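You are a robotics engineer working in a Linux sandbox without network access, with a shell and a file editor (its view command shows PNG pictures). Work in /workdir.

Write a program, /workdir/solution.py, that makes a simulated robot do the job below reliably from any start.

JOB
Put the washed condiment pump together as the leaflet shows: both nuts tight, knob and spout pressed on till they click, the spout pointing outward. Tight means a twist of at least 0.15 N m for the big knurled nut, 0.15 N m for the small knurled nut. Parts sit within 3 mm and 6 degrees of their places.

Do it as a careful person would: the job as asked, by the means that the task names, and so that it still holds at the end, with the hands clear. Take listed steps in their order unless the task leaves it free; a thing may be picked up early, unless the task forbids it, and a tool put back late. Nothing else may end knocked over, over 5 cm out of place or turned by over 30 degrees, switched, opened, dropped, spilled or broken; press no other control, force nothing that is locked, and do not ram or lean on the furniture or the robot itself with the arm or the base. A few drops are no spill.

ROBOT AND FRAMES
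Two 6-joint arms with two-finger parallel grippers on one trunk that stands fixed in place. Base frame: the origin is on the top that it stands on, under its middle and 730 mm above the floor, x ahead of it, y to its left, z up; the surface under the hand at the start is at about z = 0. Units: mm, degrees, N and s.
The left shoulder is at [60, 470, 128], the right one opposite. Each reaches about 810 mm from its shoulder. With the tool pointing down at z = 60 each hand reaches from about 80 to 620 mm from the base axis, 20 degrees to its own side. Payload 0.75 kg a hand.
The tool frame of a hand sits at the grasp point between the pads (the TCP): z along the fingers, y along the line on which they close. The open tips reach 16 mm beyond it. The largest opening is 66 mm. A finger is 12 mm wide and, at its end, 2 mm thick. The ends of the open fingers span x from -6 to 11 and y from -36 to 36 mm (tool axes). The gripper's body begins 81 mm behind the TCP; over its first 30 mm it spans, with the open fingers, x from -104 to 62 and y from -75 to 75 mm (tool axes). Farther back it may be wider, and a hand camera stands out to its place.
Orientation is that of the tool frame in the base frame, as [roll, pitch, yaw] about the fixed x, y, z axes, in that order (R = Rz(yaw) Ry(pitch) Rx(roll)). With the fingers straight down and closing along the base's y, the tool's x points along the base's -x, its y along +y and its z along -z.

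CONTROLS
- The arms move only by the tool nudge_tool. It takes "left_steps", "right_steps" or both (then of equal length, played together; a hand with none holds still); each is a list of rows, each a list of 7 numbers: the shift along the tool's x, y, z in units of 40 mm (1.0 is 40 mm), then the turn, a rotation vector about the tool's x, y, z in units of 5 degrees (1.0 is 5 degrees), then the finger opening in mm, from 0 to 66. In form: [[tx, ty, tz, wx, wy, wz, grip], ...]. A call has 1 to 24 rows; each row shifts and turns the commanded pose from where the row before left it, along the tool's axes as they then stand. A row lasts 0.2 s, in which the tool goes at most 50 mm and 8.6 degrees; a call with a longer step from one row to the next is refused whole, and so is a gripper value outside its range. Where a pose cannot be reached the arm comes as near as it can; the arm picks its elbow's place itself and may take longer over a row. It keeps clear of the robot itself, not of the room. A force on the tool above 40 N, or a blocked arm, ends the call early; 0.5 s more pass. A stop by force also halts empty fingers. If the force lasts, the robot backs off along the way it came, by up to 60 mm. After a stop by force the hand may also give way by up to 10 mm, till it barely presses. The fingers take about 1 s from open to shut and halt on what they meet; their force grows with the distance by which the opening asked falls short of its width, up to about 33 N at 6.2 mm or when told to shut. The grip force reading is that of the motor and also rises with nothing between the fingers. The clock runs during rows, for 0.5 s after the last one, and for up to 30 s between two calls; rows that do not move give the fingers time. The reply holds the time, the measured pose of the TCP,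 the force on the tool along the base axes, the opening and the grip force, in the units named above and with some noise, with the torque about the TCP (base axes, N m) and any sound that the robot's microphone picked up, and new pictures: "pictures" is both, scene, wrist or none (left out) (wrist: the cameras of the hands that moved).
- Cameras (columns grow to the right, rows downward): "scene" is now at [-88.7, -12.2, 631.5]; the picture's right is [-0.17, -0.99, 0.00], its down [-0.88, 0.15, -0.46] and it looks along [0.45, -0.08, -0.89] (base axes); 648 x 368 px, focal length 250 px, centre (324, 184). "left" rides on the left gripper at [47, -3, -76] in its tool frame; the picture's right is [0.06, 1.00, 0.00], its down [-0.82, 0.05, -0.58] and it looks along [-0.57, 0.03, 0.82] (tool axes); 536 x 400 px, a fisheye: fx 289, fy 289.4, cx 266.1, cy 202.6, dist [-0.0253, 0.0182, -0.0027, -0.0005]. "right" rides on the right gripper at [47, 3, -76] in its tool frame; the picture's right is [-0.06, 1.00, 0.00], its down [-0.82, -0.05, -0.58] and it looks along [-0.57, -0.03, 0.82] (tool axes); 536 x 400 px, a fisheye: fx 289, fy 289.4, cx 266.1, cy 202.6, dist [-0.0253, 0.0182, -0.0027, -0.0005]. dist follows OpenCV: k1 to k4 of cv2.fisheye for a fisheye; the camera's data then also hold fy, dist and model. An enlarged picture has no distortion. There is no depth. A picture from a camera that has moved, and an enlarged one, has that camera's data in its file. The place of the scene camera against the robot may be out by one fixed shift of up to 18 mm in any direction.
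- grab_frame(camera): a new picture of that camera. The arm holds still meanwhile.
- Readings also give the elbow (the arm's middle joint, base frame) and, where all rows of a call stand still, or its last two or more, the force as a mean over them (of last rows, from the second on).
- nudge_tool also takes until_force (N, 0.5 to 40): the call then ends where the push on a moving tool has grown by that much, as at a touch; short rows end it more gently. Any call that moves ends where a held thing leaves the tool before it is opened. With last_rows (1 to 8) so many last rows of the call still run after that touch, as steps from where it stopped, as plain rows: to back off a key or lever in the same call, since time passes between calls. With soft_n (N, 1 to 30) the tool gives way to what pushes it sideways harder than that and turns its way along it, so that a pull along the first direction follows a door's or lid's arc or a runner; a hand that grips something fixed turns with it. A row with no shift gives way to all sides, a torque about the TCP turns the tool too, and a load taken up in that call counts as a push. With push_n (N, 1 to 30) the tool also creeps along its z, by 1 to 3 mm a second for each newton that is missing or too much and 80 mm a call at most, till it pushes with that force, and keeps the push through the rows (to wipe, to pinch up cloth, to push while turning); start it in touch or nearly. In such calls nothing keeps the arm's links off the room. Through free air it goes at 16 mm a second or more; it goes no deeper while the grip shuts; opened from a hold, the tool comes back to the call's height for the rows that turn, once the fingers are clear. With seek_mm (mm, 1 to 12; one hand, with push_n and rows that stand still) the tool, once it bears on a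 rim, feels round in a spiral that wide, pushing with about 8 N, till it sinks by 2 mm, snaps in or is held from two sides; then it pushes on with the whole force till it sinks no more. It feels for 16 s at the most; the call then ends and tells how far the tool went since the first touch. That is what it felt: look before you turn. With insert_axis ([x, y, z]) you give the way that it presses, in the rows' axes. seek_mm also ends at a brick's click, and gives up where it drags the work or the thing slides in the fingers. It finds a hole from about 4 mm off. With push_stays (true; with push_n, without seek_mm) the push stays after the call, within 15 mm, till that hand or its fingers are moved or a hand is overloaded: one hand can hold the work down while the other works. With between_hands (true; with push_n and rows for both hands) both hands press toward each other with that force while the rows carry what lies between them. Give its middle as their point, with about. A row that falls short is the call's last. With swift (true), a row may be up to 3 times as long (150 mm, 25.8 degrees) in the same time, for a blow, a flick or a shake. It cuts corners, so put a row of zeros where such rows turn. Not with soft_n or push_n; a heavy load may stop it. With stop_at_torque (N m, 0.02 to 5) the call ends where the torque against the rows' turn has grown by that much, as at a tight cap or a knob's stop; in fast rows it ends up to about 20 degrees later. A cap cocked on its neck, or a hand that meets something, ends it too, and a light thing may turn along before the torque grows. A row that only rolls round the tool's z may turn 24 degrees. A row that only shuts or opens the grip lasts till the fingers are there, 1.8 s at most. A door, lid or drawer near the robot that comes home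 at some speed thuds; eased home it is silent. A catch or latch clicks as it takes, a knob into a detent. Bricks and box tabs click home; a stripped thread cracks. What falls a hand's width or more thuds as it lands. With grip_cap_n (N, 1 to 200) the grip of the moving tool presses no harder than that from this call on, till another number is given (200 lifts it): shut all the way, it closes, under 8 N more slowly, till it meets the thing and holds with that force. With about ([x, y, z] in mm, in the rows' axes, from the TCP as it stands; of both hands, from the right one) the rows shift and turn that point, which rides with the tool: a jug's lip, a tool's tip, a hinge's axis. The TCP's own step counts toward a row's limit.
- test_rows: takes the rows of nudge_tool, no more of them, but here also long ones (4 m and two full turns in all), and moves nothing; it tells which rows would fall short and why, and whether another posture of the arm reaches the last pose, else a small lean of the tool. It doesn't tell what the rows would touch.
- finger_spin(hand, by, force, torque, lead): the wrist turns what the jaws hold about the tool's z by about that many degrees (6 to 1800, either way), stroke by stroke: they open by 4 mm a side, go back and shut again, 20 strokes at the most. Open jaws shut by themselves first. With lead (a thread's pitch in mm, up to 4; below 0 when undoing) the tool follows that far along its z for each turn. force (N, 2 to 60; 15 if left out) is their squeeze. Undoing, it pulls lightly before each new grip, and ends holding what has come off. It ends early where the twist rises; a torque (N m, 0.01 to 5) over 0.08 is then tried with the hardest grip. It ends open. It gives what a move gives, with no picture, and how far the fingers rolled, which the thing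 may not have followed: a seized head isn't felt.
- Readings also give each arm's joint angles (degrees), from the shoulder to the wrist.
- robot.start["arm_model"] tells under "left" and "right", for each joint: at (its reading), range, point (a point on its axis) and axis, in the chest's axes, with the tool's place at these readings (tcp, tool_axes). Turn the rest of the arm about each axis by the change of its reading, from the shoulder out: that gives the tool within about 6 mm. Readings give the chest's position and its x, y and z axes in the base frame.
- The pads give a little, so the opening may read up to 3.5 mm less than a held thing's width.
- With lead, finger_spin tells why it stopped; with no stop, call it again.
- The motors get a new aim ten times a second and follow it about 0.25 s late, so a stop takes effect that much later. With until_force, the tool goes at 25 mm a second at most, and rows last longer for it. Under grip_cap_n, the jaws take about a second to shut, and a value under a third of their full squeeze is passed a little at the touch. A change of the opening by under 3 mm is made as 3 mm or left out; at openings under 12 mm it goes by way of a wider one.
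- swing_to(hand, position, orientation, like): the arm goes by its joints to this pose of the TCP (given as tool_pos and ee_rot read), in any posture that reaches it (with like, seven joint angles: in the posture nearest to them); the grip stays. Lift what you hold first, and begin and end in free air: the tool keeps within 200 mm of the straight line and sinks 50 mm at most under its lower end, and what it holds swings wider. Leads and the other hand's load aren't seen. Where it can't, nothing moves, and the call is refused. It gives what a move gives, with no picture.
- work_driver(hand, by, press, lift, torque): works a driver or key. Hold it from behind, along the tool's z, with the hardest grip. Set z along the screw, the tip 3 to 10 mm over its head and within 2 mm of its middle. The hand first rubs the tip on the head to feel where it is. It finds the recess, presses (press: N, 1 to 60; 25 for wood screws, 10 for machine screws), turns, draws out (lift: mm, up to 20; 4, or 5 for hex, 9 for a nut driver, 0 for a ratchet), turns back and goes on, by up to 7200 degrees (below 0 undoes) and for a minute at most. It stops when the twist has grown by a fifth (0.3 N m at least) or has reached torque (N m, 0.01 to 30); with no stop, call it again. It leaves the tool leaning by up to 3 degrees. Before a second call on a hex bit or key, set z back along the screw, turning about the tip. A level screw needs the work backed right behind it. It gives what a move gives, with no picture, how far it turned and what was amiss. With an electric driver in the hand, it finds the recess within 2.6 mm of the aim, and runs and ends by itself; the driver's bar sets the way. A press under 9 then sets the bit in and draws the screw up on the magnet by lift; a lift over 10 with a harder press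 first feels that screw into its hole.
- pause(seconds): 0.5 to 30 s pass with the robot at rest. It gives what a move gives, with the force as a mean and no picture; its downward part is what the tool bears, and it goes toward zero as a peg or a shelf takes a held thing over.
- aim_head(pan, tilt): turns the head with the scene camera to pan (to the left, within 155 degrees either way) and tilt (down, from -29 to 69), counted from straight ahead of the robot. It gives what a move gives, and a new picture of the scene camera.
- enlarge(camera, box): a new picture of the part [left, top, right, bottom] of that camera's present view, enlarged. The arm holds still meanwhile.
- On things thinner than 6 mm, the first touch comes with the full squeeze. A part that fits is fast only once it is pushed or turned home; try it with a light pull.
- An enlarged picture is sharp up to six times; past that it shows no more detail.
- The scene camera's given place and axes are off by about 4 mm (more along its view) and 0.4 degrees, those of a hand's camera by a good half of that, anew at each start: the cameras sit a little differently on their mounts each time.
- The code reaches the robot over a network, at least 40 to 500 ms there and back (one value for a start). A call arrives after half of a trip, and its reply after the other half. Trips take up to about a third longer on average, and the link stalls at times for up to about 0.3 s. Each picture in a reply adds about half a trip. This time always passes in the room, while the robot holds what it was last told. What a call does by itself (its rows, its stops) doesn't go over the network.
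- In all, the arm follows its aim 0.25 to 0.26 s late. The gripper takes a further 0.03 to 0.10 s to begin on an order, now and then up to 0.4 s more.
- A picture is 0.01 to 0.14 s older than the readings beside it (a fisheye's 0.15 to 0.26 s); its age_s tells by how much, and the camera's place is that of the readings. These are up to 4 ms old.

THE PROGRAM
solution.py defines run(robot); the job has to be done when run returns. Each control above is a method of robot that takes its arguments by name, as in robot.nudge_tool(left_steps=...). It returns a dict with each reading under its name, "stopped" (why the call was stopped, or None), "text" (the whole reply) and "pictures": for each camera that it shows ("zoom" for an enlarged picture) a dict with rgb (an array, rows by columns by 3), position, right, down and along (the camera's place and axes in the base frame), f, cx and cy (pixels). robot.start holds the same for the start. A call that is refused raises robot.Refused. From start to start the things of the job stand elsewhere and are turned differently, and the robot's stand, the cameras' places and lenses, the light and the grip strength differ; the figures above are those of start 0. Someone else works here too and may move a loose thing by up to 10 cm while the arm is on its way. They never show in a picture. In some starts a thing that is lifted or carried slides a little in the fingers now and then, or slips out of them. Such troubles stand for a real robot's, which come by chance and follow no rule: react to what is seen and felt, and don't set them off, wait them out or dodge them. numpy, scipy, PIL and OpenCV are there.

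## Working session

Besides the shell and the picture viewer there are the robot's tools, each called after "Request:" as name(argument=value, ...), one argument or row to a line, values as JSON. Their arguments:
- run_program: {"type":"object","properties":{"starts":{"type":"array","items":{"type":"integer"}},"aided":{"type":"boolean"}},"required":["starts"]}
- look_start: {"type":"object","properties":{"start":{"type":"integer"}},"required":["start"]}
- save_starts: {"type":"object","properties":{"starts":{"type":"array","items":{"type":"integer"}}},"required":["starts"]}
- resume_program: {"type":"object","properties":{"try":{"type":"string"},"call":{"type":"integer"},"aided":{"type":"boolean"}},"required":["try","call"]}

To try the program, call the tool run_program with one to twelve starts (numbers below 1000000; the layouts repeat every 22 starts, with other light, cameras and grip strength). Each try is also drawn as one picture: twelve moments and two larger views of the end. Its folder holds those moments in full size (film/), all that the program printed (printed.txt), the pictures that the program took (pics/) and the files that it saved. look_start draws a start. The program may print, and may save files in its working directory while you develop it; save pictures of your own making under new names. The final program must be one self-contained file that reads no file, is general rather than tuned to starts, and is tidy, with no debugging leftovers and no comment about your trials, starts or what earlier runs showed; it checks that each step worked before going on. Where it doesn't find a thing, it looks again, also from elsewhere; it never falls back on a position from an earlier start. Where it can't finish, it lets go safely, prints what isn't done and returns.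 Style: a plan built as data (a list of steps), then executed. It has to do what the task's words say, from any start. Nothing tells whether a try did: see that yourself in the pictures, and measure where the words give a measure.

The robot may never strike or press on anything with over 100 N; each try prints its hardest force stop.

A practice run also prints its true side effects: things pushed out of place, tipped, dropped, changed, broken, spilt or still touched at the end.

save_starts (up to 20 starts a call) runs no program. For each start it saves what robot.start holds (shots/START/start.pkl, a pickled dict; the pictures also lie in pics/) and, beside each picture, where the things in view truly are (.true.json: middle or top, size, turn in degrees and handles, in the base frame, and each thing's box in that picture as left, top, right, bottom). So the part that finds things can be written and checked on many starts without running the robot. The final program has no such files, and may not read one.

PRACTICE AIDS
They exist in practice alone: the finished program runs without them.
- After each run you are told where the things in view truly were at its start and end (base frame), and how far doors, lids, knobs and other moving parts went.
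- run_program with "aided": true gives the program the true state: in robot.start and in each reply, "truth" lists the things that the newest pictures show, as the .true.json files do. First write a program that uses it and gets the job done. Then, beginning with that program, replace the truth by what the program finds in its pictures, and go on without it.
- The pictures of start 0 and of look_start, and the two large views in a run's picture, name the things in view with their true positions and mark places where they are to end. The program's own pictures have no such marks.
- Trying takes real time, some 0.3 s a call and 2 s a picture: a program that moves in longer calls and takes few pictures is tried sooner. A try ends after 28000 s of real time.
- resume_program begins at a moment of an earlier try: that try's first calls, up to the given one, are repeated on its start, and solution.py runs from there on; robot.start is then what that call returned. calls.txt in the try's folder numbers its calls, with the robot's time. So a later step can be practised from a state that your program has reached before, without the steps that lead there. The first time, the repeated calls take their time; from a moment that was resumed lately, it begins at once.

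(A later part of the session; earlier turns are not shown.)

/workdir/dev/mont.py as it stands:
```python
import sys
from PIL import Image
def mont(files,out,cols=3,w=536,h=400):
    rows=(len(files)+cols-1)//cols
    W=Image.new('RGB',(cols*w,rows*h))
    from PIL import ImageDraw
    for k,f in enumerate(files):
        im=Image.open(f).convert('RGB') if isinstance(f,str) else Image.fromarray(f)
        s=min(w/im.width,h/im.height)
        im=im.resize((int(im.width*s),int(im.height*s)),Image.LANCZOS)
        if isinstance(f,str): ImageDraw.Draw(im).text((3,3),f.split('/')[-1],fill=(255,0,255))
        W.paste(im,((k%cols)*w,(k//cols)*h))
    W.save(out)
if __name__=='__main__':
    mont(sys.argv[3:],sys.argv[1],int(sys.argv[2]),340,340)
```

```bash
cd /workdir; cat src/80_hands* ; cat dev/pics.sh; cat dev/drop.py
```

```text
# ---------------------------------------------------------------------------
# Handling parts.
# ---------------------------------------------------------------------------

Entry = namedtuple("Entry", "on mouth lead side tilts yaw", defaults=[0])
Entry.__doc__ = """A narrow place on a part's way in: its point lead has to meet the point mouth of
another part, and go over it (side 1) or into it (-1). The tilts are tried in turn; with none, the
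place is wide enough to go straight through. The part is turned by yaw against the body."""
PARKING = vec(330, 480, 290)
LOOKOUTS = [vec(x, y, 0) for y in (-220, -10, -420, 170) for x in (420, 220)]
TOUR = [((300, 190, 290), 0, 0), ((330, 130, 250), 80, 0), ((300, 40, 230), 150, 15), ((270, 250, 230), -60, 20)]


class Hands:
    """Moves the two arms about the bench, and takes up, sets down and inserts parts."""

    def __init__(self, link, bench):
        self.link, self.bench = link, bench
        self.arms = [Arm(link, "right"), Arm(link, "left")]
        self.main = self.arms[0]
        self.eyes = Eyes(link, bench)
        self.planner = Planner(self.arms, bench)
        self.calibrated = []

    @staticmethod
    def parking(arm):
        return frame(PARKING * (1, np.sign(arm.chain.shoulder[1]), 1), DOWN)

    def wake(self, arm):
        """Raises an arm from wherever it starts and swings it aside."""
        arm.grip = WIDEST
        arm.play([shifted(arm.aim, max(0, PARKING[2] - arm.aim[2, 3]) * Z)])
        arm.swing(self.parking(arm))

    def park(self, arm):
        if norm(difference(arm.tool, self.parking(arm))[:3]) > 60:
            self.move(arm, self.parking(arm))

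    def move(self, arm, T):
        goal = arm.postures(T)
        if np.isnan(goal).any():
            raise Setback("the arm does not reach there")
        arm.anchor()
        arm.follow(self.planner.route(arm, goal))
        arm.anchor()

    def go(self, arm, T):
        """Takes an arm to a pose, with the other one out of its way."""
        self.park(self.arms[arm is self.main])
        if arm not in self.calibrated:
            self.calibrate(arm)
        self.move(arm, T)

    def calibrate(self, arm):
        """Shows the bench to an arm's camera from several sides."""
        side, sure = np.sign(arm.chain.shoulder[1]), False
        for spot, yaw, tilt in TOUR:
            self.move(arm, frame(vec(*spot) * (1, side, 1), pointing(yaw * -side, -tilt)))
            sure |= arm.calibrate(arm.view(), self.bench.others(), [arm.fingers], (0,) if sure else range(-6, 7, 3))
        if not sure:
            raise Setback(f"the {arm.side} hand's camera does not make out the bench")
        self.calibrated.append(arm)

    def look_at(self, arm, point, mm, slants=(0,), yaws=every(30)):
        """Takes a hand's camera to so far from a point, at one of these slants from the vertical."""
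        if arm.held is None:
            arm.grip = WIDEST
        poses = []
        for yaw, slant, extra in itertools.product(yaws, slants, (0, -12)):
            eye = point + mm * turn(Z * yaw) @ turn(Y * -slant) @ Z
            T = frame(R=pointing(yaw, slant - extra - 20))
            poses.append(shifted(T, eye - apply(T @ arm.mount, 0 * Z)))
        self.go(arm, poses[self.planner.easiest(arm, poses, 8)])

    def nearer(self, point, preference=0):
        """The arm that is nearer to a point, if by more than the preference for the main one."""
        return min(self.arms, key=lambda arm: norm(arm.chain.shoulder - point) - preference * (arm is self.main))

    def lookouts(self, names):
        """Where to look for lost things: where they last were, where the head may see them, and all over."""
        bench = self.bench
        yield from [bench.things[name].middle * (1, 1, 0) for name in bench.lost(names) if name in bench.things]
        for arm in self.arms:
            self.park(arm)
        for thing in self.eyes.proposals(self.eyes.overview()[1], [], bench.lost(names)):
            if bench.lost([thing.name]):
                yield thing.middle * (1, 1, 0)
        yield from LOOKOUTS

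    def hunt(self, names):
        """Finds those of the named things that are lost. It is less choosy the second time round."""
        if not self.bench.lost(names):
            return
        for sure in (SURE, FAINT + 0.1):
            for spot in self.lookouts(names):
                with contextlib.suppress(Setback):
                    self.look_round(spot, self.bench.lost(names), sure)
                if not self.bench.lost(names):
                    return
        raise Impasse(f"the {self.bench.lost(names)[0]} is nowhere to be seen")

    def look_round(self, spot, names, sure):
        """Looks for lost things round a spot. A find counts only if it also shows from another side."""
        arm = self.nearer(spot, 300)
        self.look_at(arm, spot, 290, (10, 25, 40))
        view = self.eyes.take_bearings(arm)
        self.eyes.review(arm, view, names, sure)
        finds = [name for name in names if not self.bench.lost([name])]
        self.bench.doubted.update(finds)
        for name in finds:
            middle = self.bench.things[name].middle
            arm = self.nearer(middle, 200)
            with contextlib.suppress(Setback):
                self.look_at(arm, middle, 230, (20, 35), bearing(middle - view.eye) + np.arange(60, 301, 30))
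                self.eyes.see(arm, name, 3.0, self.eyes.take_bearings(arm), sure)

    def inspect(self, name):
        """Has the nearer hand take a close look at a loose part."""
        middle = self.bench.things[name].middle
        arm = self.nearer(middle)
        self.look_at(arm, middle, 180, (0, 15, 30))
        self.eyes.see(arm, name, 3.0, self.eyes.take_bearings(arm))

    def approach(self, choice):
        """Brings the hand before a part and looks for it there. Returns the pose in which to grasp
        it, or None if it does not lie as was thought."""
        arm, thing = choice.arm, choice.thing
        arm.grip = choice.opening
        self.planner.spent.append(thing.T @ choice.grasp)
        poses = [backed(thing.T @ choice.grasp, mm) for mm in (BACK_OFF, 40, 30)]
        self.go(arm, next((T for T in poses if np.isfinite(arm.postures(T)).all() and arm.own_room(T) > 0), poses[-1]))
        view = self.eyes.take_bearings(arm)
        self.eyes.review(arm, view)
        found = self.eyes.see(arm, thing.name, 2.0, view)
        if thing.name in TWO_FACED and found.axis @ thing.axis < 0:
            found = turned_over(found)
            self.bench.put(found)
        T = carried(thing, found) @ thing.T @ choice.grasp
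        change = difference(T, thing.T @ choice.grasp)
        if norm(change[:3]) < 7 and norm(change[3:]) < 8:
            return T
        self.planner.spent.pop()
        return None

    def pick(self, choice, T):
        """Takes a part up, with the tool in this pose."""
        arm, name = choice.arm, choice.thing.name
        arm.glide(backed(T, 14))
        self.eyes.take_bearings(arm)
        T = carried(self.bench.things[name], self.eyes.see(arm, name, 1.0)) @ T
        arm.glide(backed(T, 3), 5)
        arm.settle(T, mm=0.8, tries=3)
        arm.set_grip(0)
        if not -4 < arm.width - choice.width < 3:
            arm.set_grip(choice.opening)
            self.bench.doubted.add(name)
            raise Setback(f"the fingers did not close on the {name}")
        centring = frame(-Y * apply(inverse(arm.tool) @ T, PINCH)[1])
        arm.held = self.bench.things.pop(name).moved(centring @ inverse(arm.tool))
        arm.glide(shifted(arm.tool, 25 * Z))
        self.eyes.see_load(arm, fresh=True)

    @staticmethod
    def tool_for(arm, goal, lead=0 * Z, tool=None):
        """The tool's pose that brings the held part's point lead to a pose."""
        tool = arm.tool if tool is None else tool
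        load = arm.held.moved(tool)
        R = goal[:3, :3] @ load.T[:3, :3].T if load.name in UNSYMMETRIC else turn_onto(load.axis, goal[:3, 2])
        return frame(goal[:3, 3] + R @ (tool[:3, 3] - apply(load.T, lead)), R @ tool[:3, :3])

    def let_go(self, arm, opening):
        load, arm.held = arm.load, None
        self.bench.put(load)
        arm.set_grip(opening)
        arm.back_off(BACK_OFF)

    def bring(self, choice, shift):
        """Carries the held part to its goal, but for a shift."""
        T = choice.goal @ choice.grasp
        self.planner.spent.append(T)
        self.go(choice.arm, shifted(self.tool_for(choice.arm, choice.goal, tool=T), shift))

    def put_down(self, choice, look=True):
        arm = choice.arm
        self.bring(choice, 25 * Z)
        self.eyes.take_bearings(arm)
        if look:
            self.eyes.see_load(arm)
        T = self.tool_for(arm, choice.goal)
        arm.glide(shifted(T, 4 * Z))
        arm.glide(shifted(T, -1 * Z), 2.5, learn=0)
        self.let_go(arm, choice.opening)

    def set_aside(self, arm):
        """Lays what an arm holds on a free spot of the table."""
        kind = KINDS[arm.held.name]
        for rotations, gap in ((kind.steady, 6), (kind.rests, 3)):
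            goals = [shifted(rest.T, 3 * Z) for rest in self.planner.rests(arm.held, rotations)]
            choice = self.planner.carry(arm, goals, gap)
            if choice is not NO_CHOICE:
                return self.put_down(choice, look=False)
        raise Setback(f"there is no room to set the {arm.held.name} down")

    def withdraw(self, arm):
        """Lifts a hand clear of what it was at, and finds out whether it has lost its load."""
        if arm.held is None and arm.width > 5:
            arm.set_grip(max(arm.grip, arm.width + 10 * (arm.grip == 0)))
        else:
            arm.rest()
        if arm.held is not None and arm.width < 5:
            load, arm.held = arm.load, None
            self.bench.put(resting(load, KINDS[load.name].steady[0], load.middle * (1, 1, 0)))
            self.bench.doubted.add(load.name)
        own = np.concatenate([thing.beads() for thing in self.eyes.hiders(arm)])
        beads = self.bench.beads()
        near = beads[cKDTree(own[:, :2]).query(beads[:, :2])[0] < 20]
        rise = near[:, 2].max(initial=BOARD_TOP) + 15 - own[:, 2].min()
        if rise > 0 and arm.held is None:
            arm.back_off(min(rise, BACK_OFF))
        elif rise > 0:
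            arm.glide(shifted(arm.tool, rise * Z), learn=0)

    def mouth(self, entry):
        """Where and how turned a part has to enter."""
        body = self.bench.things["body"].T
        return frame(apply(self.bench.things[entry.on].T, entry.mouth), body[:3, :3] @ turn(Z * entry.yaw))

    def offset(self, arm, entry):
        return apply(arm.load.T, entry.lead) - self.mouth(entry)[:3, 3]

    def look_in(self, arm, entry, lean=0.3):
        """Finds the pump and the held part from where the hand is. How the rod leans along the line of
        sight shows only by its top. A spring needs a closer picture, lest its coils blur together."""
        view = self.eyes.see_pump(arm)
        if entry.on != "body":
            top = self.mouth(entry)[:3, 3]
            leans = lean, 0.01 if arm.load.hides(top[None], view.eye, 3).any() else lean, 0.01
            self.eyes.see_fitted(arm, view, entry.on, along_axes(turn(Z * bearing(top - view.eye)), [0.1] * 3, leans))
        if arm.held.name == "spring":
            view = arm.view(arm.load.beads())
        self.eyes.see_load(arm, view)
        return view

    def over(self, arm, entry, height, aside=0.0, tilt=0.0):
        """The tool's pose with the held part over a mouth, and set off and dipped toward the camera."""
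        mouth, near = self.mouth(entry), unit(arm.tool[:3, 0] * (1, 1, 0))
        goal = frame(mouth[:3, 3] + height * Z + aside * near, turn(np.cross(Z, near) * tilt) @ mouth[:3, :3])
        return self.tool_for(arm, goal, entry.lead)

    def enter(self, arm, entry):
        """Gets the held part past a narrow place. Tilted, its low edge passes the rim first, is drawn
        against it, and so leads the rest in. Each attempt allows for how the last ones have missed."""
        swivel, allowance = 0.6 if arm.held.name == "cover plate" else 0.1, 0 * Z
        if not entry.tilts:
            self.look_in(arm, entry)
            arm.glide(self.over(arm, entry, 3), 5)
            arm.settle(self.over(arm, entry, 0), apply(arm.held.T, entry.lead), 1.2, swivel)
            return
        side_on = unit(arm.camera_at(arm.q)[:3, 3] - apply(arm.load.T, entry.lead))[2] < SIDE_ON
        for attempt, tilt in zip(range(9), itertools.cycle(entry.tilts)):
            while tilt and np.isnan(arm.postures(self.over(arm, entry, 9, 0, tilt + 2))).any():
                tilt -= 1
            aside = min(1.3 + side_on + 0.3 * attempt, 3) * entry.side * bool(tilt)
            arm.glide(self.over(arm, entry, 9, aside, tilt), 6)
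            self.look_in(arm, entry)
            hover = self.over(arm, entry, 4, aside, tilt)
            arm.glide(hover, 2)
            arm.settle(hover, apply(arm.held.T, entry.lead), 0.7, swivel, 2)
            way = ((-1.5, aside, tilt), (-2.5, -0.8 * aside, tilt), (-4, -0.3 * aside, 0), (-5.5, 0, 0))
            arm.trace([shifted(self.over(arm, entry, *stage), allowance) for stage in way], 4 if tilt else 2)
            view = self.look_in(arm, entry)
            offset = self.offset(arm, entry)
            if offset[2] < -2.2 and norm(offset[:2]) < 2.5:
                return
            allowance = 0.5 * allowance - 0.6 * np.clip(offset, -2, 2) * (1, 1, 0)
            self.eyes.see_touching(arm, view, entry.lead, self.mouth(entry)[2, 3])
        raise Setback(f"the {arm.held.name} does not go in")
#!/bin/bash
# pics.sh 046 1 cols k...
cd /workdir/runs/$1_start$2; c=$3; shift; shift; shift; f=""; for k in "$@"; do f="$f $(ls d$(printf %03d $k)_*.jpg)"; done; python /workdir/dev/mont.py /workdir/pics/a.png $c $f
DROP=dict(rng=None,done=set(),row=0)
_bring=Hands.bring
def bring(self,choice,shift):
    name=choice.arm.held.name
    if DROP['rng'] is None: DROP['rng']=np.random.default_rng(int(abs(self.bench.things['body'].T[:3,3].sum())*1e4)%100000)
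    if name not in DROP['done']:
        DROP['done'].add(name); p=1 if name=='cover plate' else .15 if 'ball' in name else .3 if 'collar' in name else .6
        if DROP['rng'].random()<p: DROP['row']=int(DROP['rng'].integers(3,9))
    try: _bring(self,choice,shift)
    finally: DROP['row']=0
Hands.bring=bring
_send=Arm.send
def send(self,rows,**options):
    k=DROP['row']
    if not k or self.held is None or len(rows)<6: return _send(self,rows,**options)
    DROP['row']=0; k=min(k,len(rows)-2); rows=[list(r) for r in rows[:k+1]]; w=min(66,self.width+9); name=self.held.name
    for r in rows[k-1:]: r[6]=w
    self.link('nudge_tool',**{self.side+'_steps':rows}); log('DROPPED',name,'row',k,'at',self.load.middle.round(0))
    self.link('nudge_tool',**{self.side+'_steps':[[0]*6+[w]]*2+[[0]*6+[0]]})
    self.aim,self.adrift=self.chain.pose(self.q+self.lag),True
    raise Setback('practice drop')
Arm.send=send
```

```bash
cd /workdir; dev/pics.sh 081 4414 3 213 214 215 217 222 227 228 231 239; cp pics/a.png pics/b.png; awk '/put the knob on the rod/{f=1} f' runs/081_start4417/log.txt | cut -c1-220 | sed -n 111,200p | grep -v -e TEXT -e ' cal ' ; dev/pics.sh 081 4417 3 227 228 229 238 239 248
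```

```text
[655 2042s] PROPOSE knob 2s -> [219. -74.  13.] tilt 0 a0.68 d253_find.jpg
[656 2045s]   close_look knob 0.53 [ 0.8   2.82 -0.27  0.07  0.02 -0.01] [220. -71.  13.] d254_close_look_knob.jpg
[656 2045s] REVIEW PUT knob [220. -71.  13.] tilt 0 was [218. -98.  13.]
[657 2048s] go left [  3. -14.  93.  -2. 104.   2.] miss [-1.35 -0.21  1.02 -0.02 -0.38 -0.08] lag [ 0.02 -0.49 -0.58 -0.    0.08 -0.09]
[658 2053s] go right [69. 10. 92. -3. 78.  0.] miss [ 0.04  1.35 -3.34 -0.28  0.16 -0.1 ] lag [ 0.07 -0.69 -0.33 -0.07 -0.15  0.13]
[660 2056s]   close_look knob 0.56 [ -1.14 -15.06  -3.39   0.23  -0.17  -0.21] [219. -86.   9.] d255_close_look_knob.jpg
[660 2058s] PROPOSE knob 2s -> [219. -87.  13.] tilt 0 a0.73 d256_find.jpg
[661 2061s]   close_look knob 0.52 [ 0.18  0.66 -3.54  0.16 -0.08 -0.08] [219. -86.   9.] d257_close_look_knob.jpg
[661 2065s] PLAN knob direct right cost 1.5 open 53 tilt -10.0 [68. 28. 91. -2. 71.  4.] [ 32.  16.  75.   4.  82. 127.] [219. -86.   9.] [ 444. -210.  165.]
[662 2069s] go right [68. 26. 84. -2. 81.  4.] miss [-0.19  2.41 -3.53 -0.11  0.09 -0.11] lag [ 0.02 -0.98 -0.15 -0.1  -0.1   0.05]
[664 2073s]   close_look knob 0.65 [ 1.56  2.97 -4.78  1.07 -0.96 -0.18] [220. -83.   5.] d258_close_look_knob.jpg
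[664 2075s] PROPOSE knob 1s -> [218. -86.  13.] tilt 0 a0.46 d259_find.jpg
[665 2078s]   close_look knob 0.36 [ 2.05  2.49 -7.41  0.73 -0.64 -0.14] [220. -84.   6.] d260_close_look_knob.jpg
[666 2080s]     glide miss [ 0.15 -2.   -3.11 -0.42  0.1   0.11] F [ 0.2  1.4 -1.9]
[668 2083s]   close_look knob 0.65 [-0.11 -0.29 -2.19 -0.89  0.89  0.1 ] [220. -83.   2.] d261_close_look_knob.jpg
[669 2085s]     glide miss [ 0.39  1.54  0.87  0.1  -0.08  0.03] F [ 1.9  3.9 -0.5]
[670 2086s]     inch miss [-0.37  0.72  0.96] [-0.36  0.21  0.13] F [ 0.4  3.8 -1.2]
[671 2087s]     inch miss [ 0.45 -1.05  0.51] [-0.76  0.02  0.19] F [ 0.8  1.4 -1. ]
[672 2088s]     inch miss [-0.52 -0.52  0.07] [-0.64  0.24  0.16] F [-0.2  0.4  0.1]
[673 2090s]     grip 0 36.1 31.5
[674 2092s]     glide miss [-0.29 -0.7  -2.85 -0.32  0.17  0.04] F [ 1.4  2.8 -1.9]
[675 2093s]   see_load knob 0.65 [-0.07  0.14 -0.34 -0.42 -0.09  0.  ]  d262_see_load_knob.jpg
[677 2112s] go right [ 30.  13.  75.   4.  86. 126.] miss [-2.53 -1.43 -2.4  -0.36  0.29 -0.22] lag [-0.   -0.98 -0.55  0.08 -0.04  0.03]
[679 2116s]   pump 0.78  428 [-0.02  0.05  0.2   0.23 -0.34 -0.38] d263_pump.jpg
[679 2116s]   see_fitted plunger 0.67 True [-0.03  0.01 -0.01  0.17 -0.34 -0.  ] d264_fitted_plunger.jpg
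[679 2116s]   see_load knob 0.81 [ 0.27 -0.18 -0.24 -0.1  -0.66  0.01]  d265_see_load_knob.jpg
[679 2116s] OFFSET [ -4.91 -24.83  16.98] lean 0.7
[680 2119s]     glide miss [-0.71  0.8   0.5   0.22 -0.1  -0.18] F [-4.5 -2.4 -3.1]
[681 2121s]   pump 0.80  407 [-0.1  -0.18 -0.21 -0.2   0.32  0.19] d266_pump.jpg
[681 2121s]   see_fitted plunger 0.00 False [0. 0. 0. 0. 0. 0.] d267_fitted_plunger.jpg
[681 2121s]   see_load knob 0.83 [ 0.25  0.33  0.03  1.18 -0.91 -0.03]  d268_see_load_knob.jpg
[681 2121s] OFFSET [-0.78  1.08  9.82] lean 1.8
[682 2124s]     glide miss [ 0.96 -0.95  0.03 -0.14 -0.14  0.03] F [0.7 0.2 1.1]
[683 2125s]     inch miss [-0.31 -0.69  0.18] [-0.09  0.2   0.04] F [-4.7 -2.8 -4.7]
[684 2127s]     inch miss [0.4  1.2  0.07] [0.33 0.05 0.01] F [2.5 1.6 0.8]
[686 2132s]   pump 0.84  481 [ 0.4  -0.09 -0.07  0.03  0.09  0.08] d269_pump.jpg
[686 2132s]   see_fitted plunger 0.00 False [0. 0. 0. 0. 0. 0.] d270_fitted_plunger.jpg
[686 2132s]   see_load knob 0.75 [ 0.17  0.2  -0.04  0.71 -0.6  -0.03]  d271_see_load_knob.jpg
[686 2132s] OFFSET [-0.64 -0.47 -6.65] lean 0.5
[687 2134s]     glide miss [ 0.24 -0.67  0.37 -0.03 -0.07  0.01] F [ 0.3  0.  -0.6]
[688 2135s]     grip 45 45.1 0.0
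[690 2139s]   pump 0.73  524 [-0.25  0.38  0.27  0.05  0.08 -0.05] d272_pump.jpg
[690 2139s]   see_fitted knob 0.70 True [ 0.26 -0.67  0.27  0.28 -0.01 -0.  ] d273_fitted_knob.jpg
[690 2139s] MISFIT knob [-0.63  0.35  0.27 -0.22 -0.17  0.  ] body [ 417.56 -189.3 ] 140.4
[690 2139s] STEP 16 press the knob on robot 1320 s cpu 388 MB 351
[691 2141s] go right [ 35.  22.  61.  -3.  97. 122.] miss [-0.89 -1.2   1.83  0.17 -0.05 -0.04] lag [-0.05 -0.73 -0.74 -0.    0.06 -0.02]
[693 2144s]   pump 0.77  627 [-0.33 -0.5  -0.07 -0.05  0.01  0.  ] d274_pump.jpg
[694 2147s]     glide miss [ 0.73  0.41  2.67  0.1  -0.31  0.11] F [-2.4 -1.3  1.4]
[695 2151s]     inch miss [0.78 2.95 5.01] [ 0.15 -0.15  0.36] F [ 8.   6.4 10.6]
[696 2155s]     inch miss [-2.81  5.78  4.07] [-0.35  0.36  0.91] F [2.9 3.5 7.3]
[697 2160s]     inch miss [-3.24  6.06  4.07] [-1.67 -0.    1.34] F [-1.6  2.7  6. ]
[698 2163s]     bear 6 [-3.2   6.23  6.81  0.64 -0.78  0.83] [ 4.3  6.3 17.7]
[699 2165s]     bear 9 [-3.21  6.32  6.71  0.73 -0.88  0.83] [ 0.   3.1 17.2]
[700 2167s]     bear 12 [-3.19  6.36  6.72  0.78 -0.9   0.87] [-0.1  3.7 20.8]
[701 2170s]     bear 15 [-3.31  6.32  6.61  0.73 -0.84  0.93] [-3.8 -0.1 19.5]
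[702 2172s]     bear 18 [-3.01  6.62  6.41  0.83 -0.95  0.93] [ 4.4  7.8 31.3]
[703 2174s]     bear 21 [-3.11  6.64  6.33  0.88 -1.    0.87] [ 4.   7.8 33.3]
[704 2176s]     bear 3 [-3.4   6.34  6.63  0.76 -0.82  0.82] [-4.3 -0.5  8.2]
[705 2179s]     glide miss [ 1.09 -1.58 -4.83 -0.71  0.54 -0.11] F [-2.  -0.7 -0.3]
[706 2181s]     grip 66.0 66.0 0.1
[706 2181s] PRINT press the knob on: the knob has not clicked
[707 2181s]     grip 66.0 66.0 0.0
[707 2181s] WITHDRAWN right None
[708 2182s]     grip 66.0 66.0 0.2
[708 2182s] WITHDRAWN left None
[709 2184s] go right [ 35.  22.  62.  -4.  97. 122.] miss [ 2.31 -4.18 -5.83 -0.42  0.36 -0.51] lag [-0.14 -0.51 -0.6  -0.25  0.23  0.01]
[711 2189s]   pump 0.71  607 [ 0.32  0.26 -0.11  0.   -0.1  -0.01] d275_pump.jpg
[712 2193s]     glide miss [ 2.66 -3.94  3.02  0.16 -0.52 -0.52] F [-0.2 -1.6  3.3]
[713 2199s]     inch miss [ 3.8  -3.62  5.93] [ 0.54  0.42 -0.73] F [-4.4 -4.   4.8]
[714 2205s]     inch miss [ 3.34 -3.74  6.03] [-0.38  0.46 -0.42] F [-5.8 -4.1  3.8]
[715 2211s]     inch miss [ 3.86 -3.14  5.88] [ 0.27  1.28 -0.83] F [ 3.4 -0.2 10.8]
[716 2213s]     bear 6 [ 3.21 -3.7   8.75  0.56 -0.9  -0.76] [ 7.2  2.2 21.7]
[717 2216s]     bear 9 [ 3.79 -3.34  8.54  0.78 -1.39 -0.75] [ 7.   1.4 26.2]
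[718 2218s]     bear 12 [ 3.68 -3.41  8.52  0.71 -1.39 -0.79] [ 1.  -3.2 25.8]
[719 2221s]     bear 15 [ 3.68 -3.41  8.42  0.71 -1.39 -0.79] [ 4.8  0.5 32.6]
[720 2223s]     bear 18 [ 3.69 -3.43  8.43  0.72 -1.38 -0.8 ] [ 2.  -3.  32.2]
[721 2226s]     bear 21 [ 3.76 -3.54  8.32  0.73 -1.39 -0.8 ] [ 4.9 -0.5 38.4]
[722 2228s]     bear 3 [ 3.28 -3.5   8.62  0.69 -1.31 -0.69] [-3.  -5.  13.3]
```

View /workdir/pics/b.png

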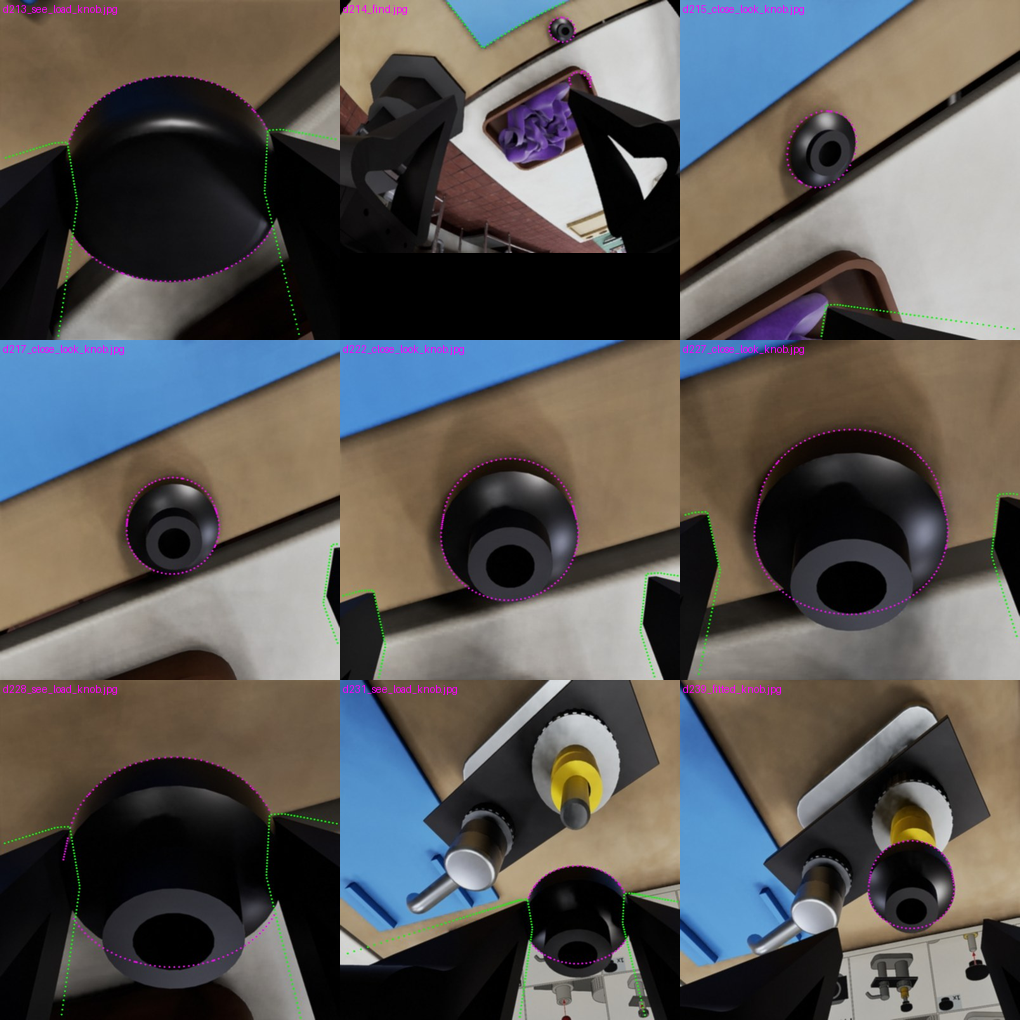

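View /workdir/pics/a.png

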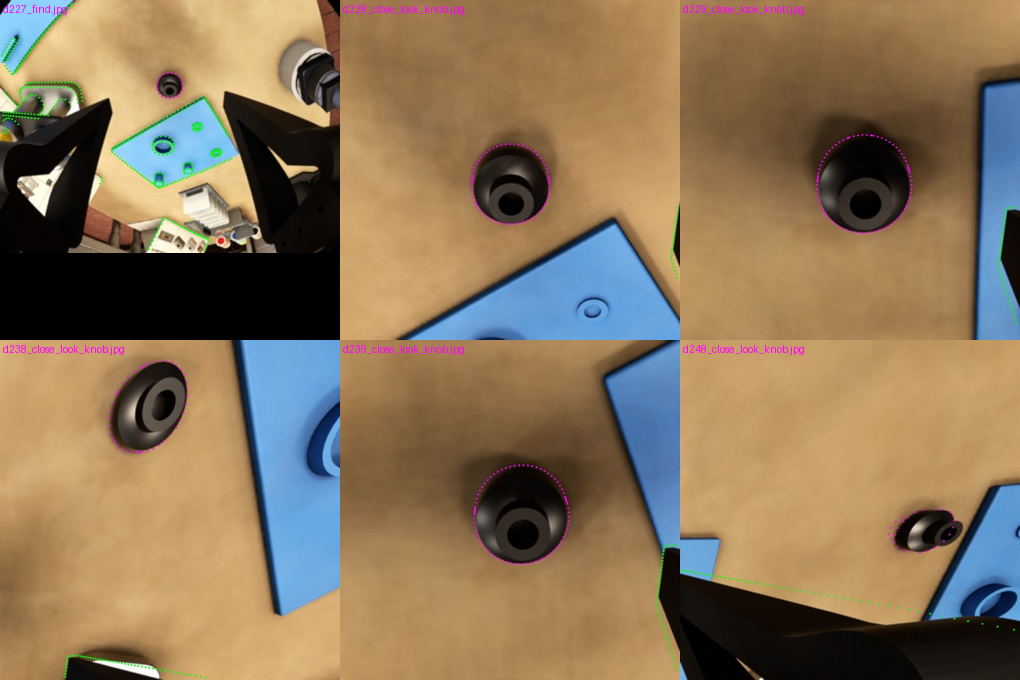

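```bash
cd /workdir; cat src/45_parts* src/70_search*
```

```text
# ---------------------------------------------------------------------------
# The pump's parts and what stands round them. A part's origin is the middle of
# its foot as it sits in the pump; the spout and the riser point along x.
# ---------------------------------------------------------------------------

BARREL, RISER = vec(-33, 0, 0), vec(37, 0, 0)


def fillet(radius, height, size, top):
    """The profile of a rounded rim."""
    angles = np.radians((90, 60, 30, 0) if top else (0, 30, 60, 90))
    return [(radius - size + size * np.sin(a), height + (-size if top else size) * (1 - np.cos(a))) for a in angles]


def spout_shapes():
    path = [(13.5, 0, 28.3), (47, 0, 32.6), (52, 0, 30), (63.6, 0, 15.2)]
    cap = Lathe([(14.5, 0), *fillet(14.5, 36, 2.5, True)], rings=[(11.3, 0, -1)])
    return [cap] + [pipe(a, b, 5.4, rims=(False, b is path[-1])) for a, b in zip(path, path[1:])]


def rests(*ways):
    """Rotations in which a thing may lie: each way is (spin, pitch, yaws)."""
    return [turn(Z * yaw) @ turn(Y * pitch) @ turn(Z * spin) for spin, pitch, yaws in ways for yaw in yaws]


def every(degrees, span=360):
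    return range(0, span, degrees)


STANDING, INVERTED = (0, 0, [0]), (0, 180, [0])
Kind = namedtuple("Kind", "thing tone rests leaning steady")


def kind(name, shapes, tone, ways, leaning=(), steady=(STANDING,)):
    """ways: how the thing may lie on the flat; leaning: how on a board's edge; steady: how it may be set down."""
    return name, Kind(Thing(name, shapes), tone, rests(*ways), rests(*leaning), rests(*steady))


COLLAR = [drum(12, 0, 15, rings=[(6.3, 15, 1), (6.3, 0, -1)])], "yellow", [STANDING, (0, 90, every(30, 180))], \
    [(0, 26, every(45))], [STANDING, (0, 90, every(45, 180))]
LEAFLET = [Slab(np.array(oblong(300, 420)) - (150, 0), -3, 0)], "white", [(0, 119.5, range(-42, 43, 3))]
KINDS = dict([
    kind("body", [Slab(oblong(134.4, 74.5, 18), 0, 17.8),
                  drum(20.9, 17.8, 85, place=frame(BARREL)),
                  drum(18, 85, 107, rings=[(15.3, 107, 1)], place=frame(BARREL)),
                  drum(13.9, 17.8, 85, place=frame(RISER)),
                  drum(11, 85, 128, rings=[(7.6, 128, 1)], place=frame(RISER))], None, [(0, 0, every(10))]),
    kind("cover plate", [Slab(oblong(148, 58), 0, 8, holes=[(BARREL[0], 0, 18.9), (RISER[0], 0, 11.8)])],
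         "black", [(0, 0, every(6))], steady=[(0, 0, every(45))]),
    kind("inlet ball", [Ball(9.5)], "white", [STANDING]),
    kind("outlet ball", [Ball(7)], "red", [STANDING]),
    kind("first collar", *COLLAR),
    kind("second collar", *COLLAR),
    kind("knob", [Lathe(fillet(18.8, 12.2, 2.7, False) + fillet(18.8, 26, 2.7, True)),
                  drum(10.8, 0, 12.2, rings=[(6.1, 0, -1)], rims=(True, False))], "black",
         [STANDING, INVERTED, (0, 90, every(20)), (0, 100, every(20)), (0, 58, every(30))], [(0, 22, every(60))],
         [STANDING, INVERTED, (0, 90, every(45))]),
    kind("big nut", [drum(23.5, 0, 21, rings=[(6.3, 21, 1), (18.4, 0, -1)])], None,
         [STANDING, INVERTED, (0, 90, every(30))], [(0, 13, every(60))], [STANDING, INVERTED, (0, 90, every(45))]),
    kind("small nut", [drum(16.5, 0, 14, rings=[(11.4, 14, 1), (11.4, 0, -1)])], None,
         [STANDING, (0, 90, every(30, 180))], [(0, 18, every(60))], [STANDING, INVERTED, (0, 90, every(45))]),
    kind("plunger", [Lathe([(14, 0), (14.9, 1), (14.9, 16.3)], rings=[(14.9, 6, 0), (14.9, 9.6, 0)]),
                     Lathe([(5.9, 16.3), (5.9, 96.5), (4.9, 97.5)])], "white",
         [STANDING, (0, 96.3, every(10))], steady=[STANDING, (0, 96.3, every(45))]),
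    kind("spout", spout_shapes(), None,
         [(0, 0, every(20)), (0, 178, every(12)), (82, 90, every(12)), (-82, 90, every(12))],
         [(side * spin, pitch, every(12)) for side in (1, -1) for spin, pitch in ((86, 76), (86, 108), (97, 90))],
         [(82, 90, every(45)), (-82, 90, every(45)), (0, 178, every(45))]),
    kind("spring", [Coil(12.85, 1.1, np.interp(np.arange(199) / 22, (0.75, 8.25), (1.15, 56.85)), 22)], None,
         [(0, 0, every(45)), (0, 90, every(12)), (180, 90, every(12, 180))], steady=[STANDING, (0, 90, every(45))]),
    kind("peg board", [Slab(oblong(169, 219), 0, 8),
                       drum(10.3, 8, 32.5, place=frame((-40, 75.3, 0))),
                       drum(9.3, 8, 25, place=frame((-45, 0.3, 0))),
                       drum(20.1, 8, 19.7, rings=[(15.9, 19.7, 1)], place=frame((40, 5.4, 0))),
                       drum(11, 8, 10.5, rings=[(7, 10.5, 1)], place=frame((-45, -70, 0))),
                       drum(8.8, 8, 10, rings=[(5, 10, 1)], place=frame((40, -70, 0)))], "blue", [(0, 0, every(3))]),
    kind("drying board", [Slab(oblong(189, 229), 0, 8)]
         + [Slab(np.array(oblong(8, 68)) + (x, 74), 8, 20) for x in (-60, 60)], "blue", [(0, 0, every(3))]),
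    kind("first leaflet", *LEAFLET),
    kind("second leaflet", *LEAFLET),
])
BOARDS, LEAFLETS = ("peg board", "drying board"), ("first leaflet", "second leaflet")
PARTS = [name for name in KINDS if name not in BOARDS + LEAFLETS]

POLE = Thing("trunk", [pipe((0, 0, 30), (-150, 0, 560), 30)])
FOOT = Thing("trunk foot", [drum(50.3, 0, 32.6, rims=(False, True))], frame((1.8, 0.3, 0)))
ARM_PLATE = Thing("arm plate", [Slab([111.3 * heading(22.5 + 45 * k)[:2] for k in range(8)], 0, 6)])
ARM_TURRET = Thing("arm turret", [drum(72, 6, 80), block((-300, -85), (-70, 70), (0, 60))])
STAND = [FOOT] + [ARM_PLATE.at(frame((60, y, 0))) for y in (470, -470)]
ARM_BASE = Thing("arm base", [drum(105, 0, 6), drum(72, 6, 80)], STAND[2].T)
UPRIGHTS = [POLE] + [ARM_TURRET.at(plate.T) for plate in STAND[1:]]


# ---------------------------------------------------------------------------
# Finding things whose places are not known.
# ---------------------------------------------------------------------------

WORK_AREA = Slab(np.array(oblong(700, 960)) + (350, -150), -1, 0)
SQUAT = ("knob", "big nut", "small nut", "first collar", "second collar")
Candidate = namedtuple("Candidate", "evidence score thing")


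def oddity(thing):
    """What is held against a squat part that does not stand on its foot."""
    return min(angle_between(thing.axis, Z) / 300, 0.15) * (thing.name in SQUAT)


def widened(mask, pixels):
    return cv2.distanceTransform((~mask).astype(np.uint8), cv2.DIST_L2, 5) <= pixels


def opened(mask, pixels):
    """What is left of a mask where discs of this radius fit into it."""
    return widened(~widened(~mask, pixels), pixels)


def expanses(mask, pixels):
    """The pieces of a mask that are larger than a square of this side."""
    labels = ndimage.label(mask)[0]
    return mask & (np.bincount(labels.ravel()) > pixels ** 2)[labels]


def borders(masks):
    """Where, within two pixels, one of the masks gives way to another."""
    kinds = np.argmax(masks, axis=0).astype(np.uint8)
    return cv2.morphologyEx(kinds, cv2.MORPH_GRADIENT, np.ones((5, 5), np.uint8)) > 0


def paint(view, things, grow=0):
    """The mask of the things in a view."""
    mask = np.zeros(view.image.shape[:2], np.uint8)
    for thing in things:
        for shape in thing.shapes:
            points = apply(thing.T, shape.beads())
            pixels = view.project(points[(points - view.eye) @ view.T[:3, 2] > 5])
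            if len(pixels) > 2:
                cv2.fillConvexPoly(mask, cv2.convexHull(np.round(pixels).astype(np.int32)), 1)
    return widened(mask > 0, grow) if grow else mask > 0


def tones(view, table):
    """Masks of the colours, which are judged against that of the table."""
    logs = np.log(np.maximum(view.image, 0) + 6)
    red, green, blue = np.moveaxis(logs - np.median(logs[table], axis=0), 2, 0)
    warm, cool, light = red - green, blue - green, (red + green + blue) / 3
    glaring = (light > -0.05) & (warm < -0.2) & (cool - warm > 0.56)
    return {"red": (warm > 0.4) & (light > -1.1),
            "yellow": (cool < -0.35) & (warm < 0.15) & (light > -0.9),
            "blue": ((warm < -0.38) & (cool > 0.25)) | glaring,
            "white": (cool > 0.1) & (warm > -0.33) & (light > -0.05) & ~glaring,
            "black": (light < -0.5) & (cool > 0.03) & (warm > -0.4),
            "table": (warm > -0.08) & (warm < 0.3) & (cool < 0.1) & (cool > -0.45) & (light > -1.3) & (light < 0.3)}


class Search:
    """Looks through one view. It tries each kind of thing, in each way that it may lie, at the places
    where the view shows its colour, or edges that nothing known accounts for."""

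    def __init__(self, view, bench, hiders):
        self.view, self.bench, self.hiders = view, bench, list(hiders)
        width, height = view.size.astype(int)
        pixels = np.dstack(np.meshgrid(np.arange(0, width, 4), np.arange(0, height, 4)))
        ground = view.on_level(pixels.reshape(-1, 2), 0).reshape(*pixels.shape[:2], 3)
        area = WORK_AREA.covers(ground)
        self.area = cv2.resize(area.astype(np.uint8), (width, height)) > 0
        self.scale = view.scale(np.median(ground[area], axis=0))
        self.area &= ~paint(view, hiders, self.px(4))
        bare = self.area & ~paint(view, bench.others())
        self.tones = tones(view, bare if bare.any() else self.area)
        self.plain = self.tones["table"] | self.tones["blue"] | expanses(self.tones["white"], self.px(80))
        kinds = [self.tones[tone] for tone in ("table", "blue", "red", "yellow")] + [~self.plain]
        view.emphasis, view.fields = np.where(borders(kinds), 1, 0.5).astype(np.float32), {}
        view.field(1.5)
        self.edges = view.fields[0]

    def px(self, mm):
        return max(1, round(mm * self.scale))

    def heed_table(self):
        """Lets those edges count most that border on the table, and so are not printed ones."""
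        table = widened(expanses(opened(self.tones["table"], 2), self.px(40)), 4)
        self.edges = self.edges * np.where(table, 1, 0.3).astype(np.float32)[..., None]

    def explain(self):
        """Takes the edges of all known things out of the view's edge field."""
        known = self.bench.others()
        taken = np.zeros(self.area.shape, np.uint8)
        for pixel in np.round(self.view.outline(known, self.hiders, 2.0)[1]).astype(int):
            cv2.circle(taken, pixel.tolist(), self.px(1.6), 1, -1)
        self.view.fields = {0: self.edges * (1 - taken[..., None])}
        plain = self.plain | paint(self.view, self.bench.others(*BOARDS), self.px(2))
        self.odd = self.area & ~plain
        self.enclosed = self.odd & ~opened(~(plain & self.area), self.px(60))

    def share(self, mask, pixels):
        """Which of the places in the picture lie on a mask."""
        return self.view.sample(pixels, mask.view(np.uint8)) > 0

    def peaks(self, image, mm, least):
        """Where a picture, blurred by so much, is highest all round."""
        shrink = max(1, self.px(mm) // 3)
        image = cv2.resize(image.astype(np.float32), None, None, 1 / shrink, 1 / shrink, cv2.INTER_AREA)
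        image = cv2.GaussianBlur(image, (0, 0), self.px(mm) / shrink, borderType=cv2.BORDER_CONSTANT)
        rows, columns = np.nonzero((image > least) & (image == ndimage.maximum_filter(image, 7)))
        spots = []
        for spot in np.c_[columns, rows][np.argsort(-image[rows, columns])] * shrink + shrink // 2:
            if all(norm(spot - other) > self.px(2.5 * mm) for other in spots):
                spots.append(spot)
        return spots

    def spots(self, kind):
        radius, tone = kind.thing.radius, kind.tone
        if kind.thing.name not in PARTS:
            return self.peaks(self.tones[tone], 0.25 * radius, 0.5)
        odd, large = self.enclosed, radius > 70
        mask = odd & self.tones[tone] if tone and not large else odd
        spots = self.peaks(mask, max(3, radius / 5), 0.3 if large else 0.12)
        ring = circle(1, 0.2)[0][:, :2] * self.px(radius + 15)
        return [spot for spot in spots if self.share(odd, spot + ring).mean() < 0.6]

    def grounded(self, thing):
        """The thing moved along its line of sight till it rests on the table, a board or a rail."""
        ray = unit(thing.middle - self.view.eye)
        for height in (0, BOARD_TOP, RAIL_TOP):
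            thing = thing.at(shifted(thing.T, ray * (height - thing.beads()[:, 2].min()) / ray[2]))
            beads = thing.beads()
            if (beads[:, 2] > self.bench.floor(beads, -1.5, rails=True) - 3.5).all():
                break
        return thing

    def slid(self, thing, shift):
        """The thing moved on its level, so that it shifts by so much in the picture."""
        goal = self.view.on_level(self.view.project(thing.middle) + shift, thing.middle[2])[0]
        return thing.at(shifted(thing.T, goal - thing.middle))

    def guesses(self, kind, spot):
        """Ways to lay a thing's outline near a spot in the picture, roughly; the best first."""
        view, guesses = self.view, []
        for R in kind.rests + kind.leaning * self.bench.uneven(view.on_level(spot, 10)[0], kind.thing.radius + 8):
            thing = resting(kind.thing, R, 0 * Z)
            thing = thing.at(shifted(thing.T, view.on_level(spot, thing.middle[2])[0] * (1, 1, 0)))
            scale = view.scale(thing.middle)
            pixels, normals = view.contour([thing], (), np.clip(thing.radius / 10, 3, 12) * scale)
            if len(pixels) >= 8:
                reach = 6 + thing.radius * (0.9 if thing.name == "plunger" else 0.5)
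                scores, shifts = view.slide(pixels, normals, reach * scale, max(1.5, round(2 * self.scale)))
                best = np.unravel_index(np.argmax(scores), scores.shape)
                guesses.append((scores[best] - oddity(thing), self.slid(thing, shifts[best])))
        return sorted(guesses, key=lambda guess: -guess[0])

    def refined(self, thing):
        hiders = self.hiders + self.bench.others(*BOARDS)
        tilt = 0.05 if thing.name not in PARTS[2:] or abs(thing.axis[2]) > 0.9999 else 5
        for reaches in ((4, 3, 2), (2, 1.5)):
            thing = self.grounded(thing) if thing.name in PARTS else thing
            thing = self.slid(thing, self.view.best_shift([thing], self.px(2), hiders)[0])
            doubt = spread(3, 3, 0.05, tilt, tilt, 5)
            thing = thing.moved(fit([thing], self.view, thing.middle, doubt, None, hiders, reaches).move)
        if thing.name in PARTS:
            thing = self.grounded(thing)
            depth = np.r_[unit(thing.middle - self.view.eye), 0 * Z] * self.bench.uneven(thing.middle, thing.radius + 8)
            thing.doubt = spread(1, 1, 2 * (tilt > 1), 1.5 * tilt, 1.5 * tilt, 3) + 25 * np.outer(depth, depth)
        return thing

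    def weigh(self, thing):
        """How well a thing shows where it is put: its score, and that summed along its outline."""
        view, tone = self.view, KINDS[thing.name].tone
        hiders = self.hiders + self.bench.others(*BOARDS)
        pixels, normals = view.contour([thing], hiders, 3.0)
        if thing.name in BOARDS and len(pixels):
            bare = np.any([self.share(self.plain, pixels + side * normals) for side in (-3, 3)], axis=0)
            pixels, normals = pixels[bare], normals[bare]
        in_area = WORK_AREA.covers(thing.T[:3, 3], 300 * (thing.name in LEAFLETS))
        edges = thing.edges(view.eye, 4.0 / view.scale(thing.T[:3, 3]))[0]
        hidden = thing.name in PARTS and len(view.outline([thing], hiders)[0]) < len(edges) / 2
        if len(pixels) < 10 or hidden or not in_area or self.bench.collides(thing):
            return Candidate(0, 0, thing)
        score = (view.sample(pixels, view.field(1.5)) * doubled(normals)).sum(1).mean()
        middle = pixels.mean(0)
        if tone:
            inside = paint(view, [thing]) & ~paint(view, hiders)
            score *= min(1, 0.3 + 1.5 * self.tones[tone][inside].sum() / max(inside.sum(), 1))
        if thing.name in PARTS:
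            rim = pixels[ConvexHull(pixels, qhull_options="QJ").vertices]
            score *= min(1, 1.2 - 0.7 * self.share(self.odd, rim + self.px(3) * unit(rim - middle)).mean())
            score -= self.bench.suspicion(thing)
        return Candidate((score - oddity(thing) - 0.15) * len(pixels), score, thing)

    def trials(self, kind):
        """The best guesses for a kind of thing all over the view, refined."""
        spots = self.spots(kind)
        guesses = [guess for spot in spots for guess in self.guesses(kind, spot)[:max(3, 15 // len(spots))]]
        guesses.sort(key=lambda guess: -guess[0])
        return [self.refined(thing) for score, thing in guesses[:15] if score > 0.15]

    def proposals(self, kind):
        """A few places in the view where a thing may lie, however faintly it shows there."""
        self.explain()
        things = []
        for _, score, thing in sorted(map(self.weigh, self.trials(kind)), key=lambda candidate: -candidate.evidence):
            if score > 0.22 and all(norm(thing.middle - other.middle) > thing.radius + 10 for other in things):
                things.append(thing)
        self.view.fields = {0: self.edges}
        return things[:4]

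    def find(self, kinds, sure):
        """Puts those things of these kinds that show on the bench, the plainest first, and returns them."""
        self.explain()
        trials, drawn, found = [], {}, []
        for kind in kinds:
            name, shapes = kind.thing.name, id(kind.thing.shapes)
            if shapes not in drawn:
                drawn[shapes] = self.trials(kind)
                if name in BOARDS:
                    drawn[shapes] += [thing.at(thing.T @ frame(R=turn(180 * Z))) for thing in drawn[shapes]]
            trials += [thing.named(name) for thing in drawn[shapes]]
        while candidates := [candidate for candidate in map(self.weigh, trials) if candidate.score > sure]:
            best = max(candidates, key=lambda candidate: candidate.evidence).thing
            found.append(best)
            self.bench.things[best.name] = best
            self.explain()
            trials = [candidate.thing for candidate in candidates if candidate.thing.name != best.name]
        self.view.fields = {0: self.edges}
        return found

    def clutter(self):
        """Points that fill the space where large unknown things may stand."""
        self.explain()
        solid = ~opened(~expanses(opened(self.odd, self.px(5)), self.px(60)), self.px(6))
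        corners = WORK_AREA.corners
        ground = np.array(list(itertools.product(*map(np.arange, corners.min(0)[:2], corners.max(0)[:2], (8, 8)), [0])))
        points = []
        for height in range(0, 80, 8):
            ground = ground[self.share(solid, self.view.project(ground + height * Z))] if len(ground) else ground
            points.append(ground + height * Z)
        return np.concatenate(points[1:])


def mosaic(link, scene):
    """The middle of the scene camera's picture, put together from nine enlarged ones."""
    width, height, rows, tiles = 162, 92, [], []
    for top in 40 + height * np.arange(3):
        rows.append([])
        for left in 110 + width * np.arange(3):
            box = [int(edge) for edge in (left, top, left + width, top + height)]
            tiles.append(link("enlarge", camera="scene", box=box)["pictures"]["zoom"])
            whole = scene["rgb"][top:top + height, left:left + width].astype(float)
            small = cv2.resize(tiles[-1]["rgb"], (width, height), interpolation=cv2.INTER_AREA)
            fair = (whole.max(2) < 240) & (whole.min(2) > 30)
            gain = np.median(whole[fair] / np.maximum(small[fair], 1), axis=0) if fair.any() else 1
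            rows[-1].append(np.clip(tiles[-1]["rgb"] * gain, 0, 255).astype(np.float32))
    return {**tiles[0], "rgb": np.vstack([np.hstack(row) for row in rows])}


def locate_camera(view):
    """Sets the scene camera's pose right by the robot's own stand."""
    trials = []
    for rise in (-12, -4, 4, 12):
        view.T = shifted(view.told, rise * Z)
        view.T = inverse(sight(STAND, view, view.eye, spread(10, 10, 6, 0.3, 0.3, 0.3), UPRIGHTS).move) @ view.T
        trials.append((view.agreement(STAND, UPRIGHTS), view.T))
    view.T = max(trials, key=lambda trial: trial[0])[1]
```

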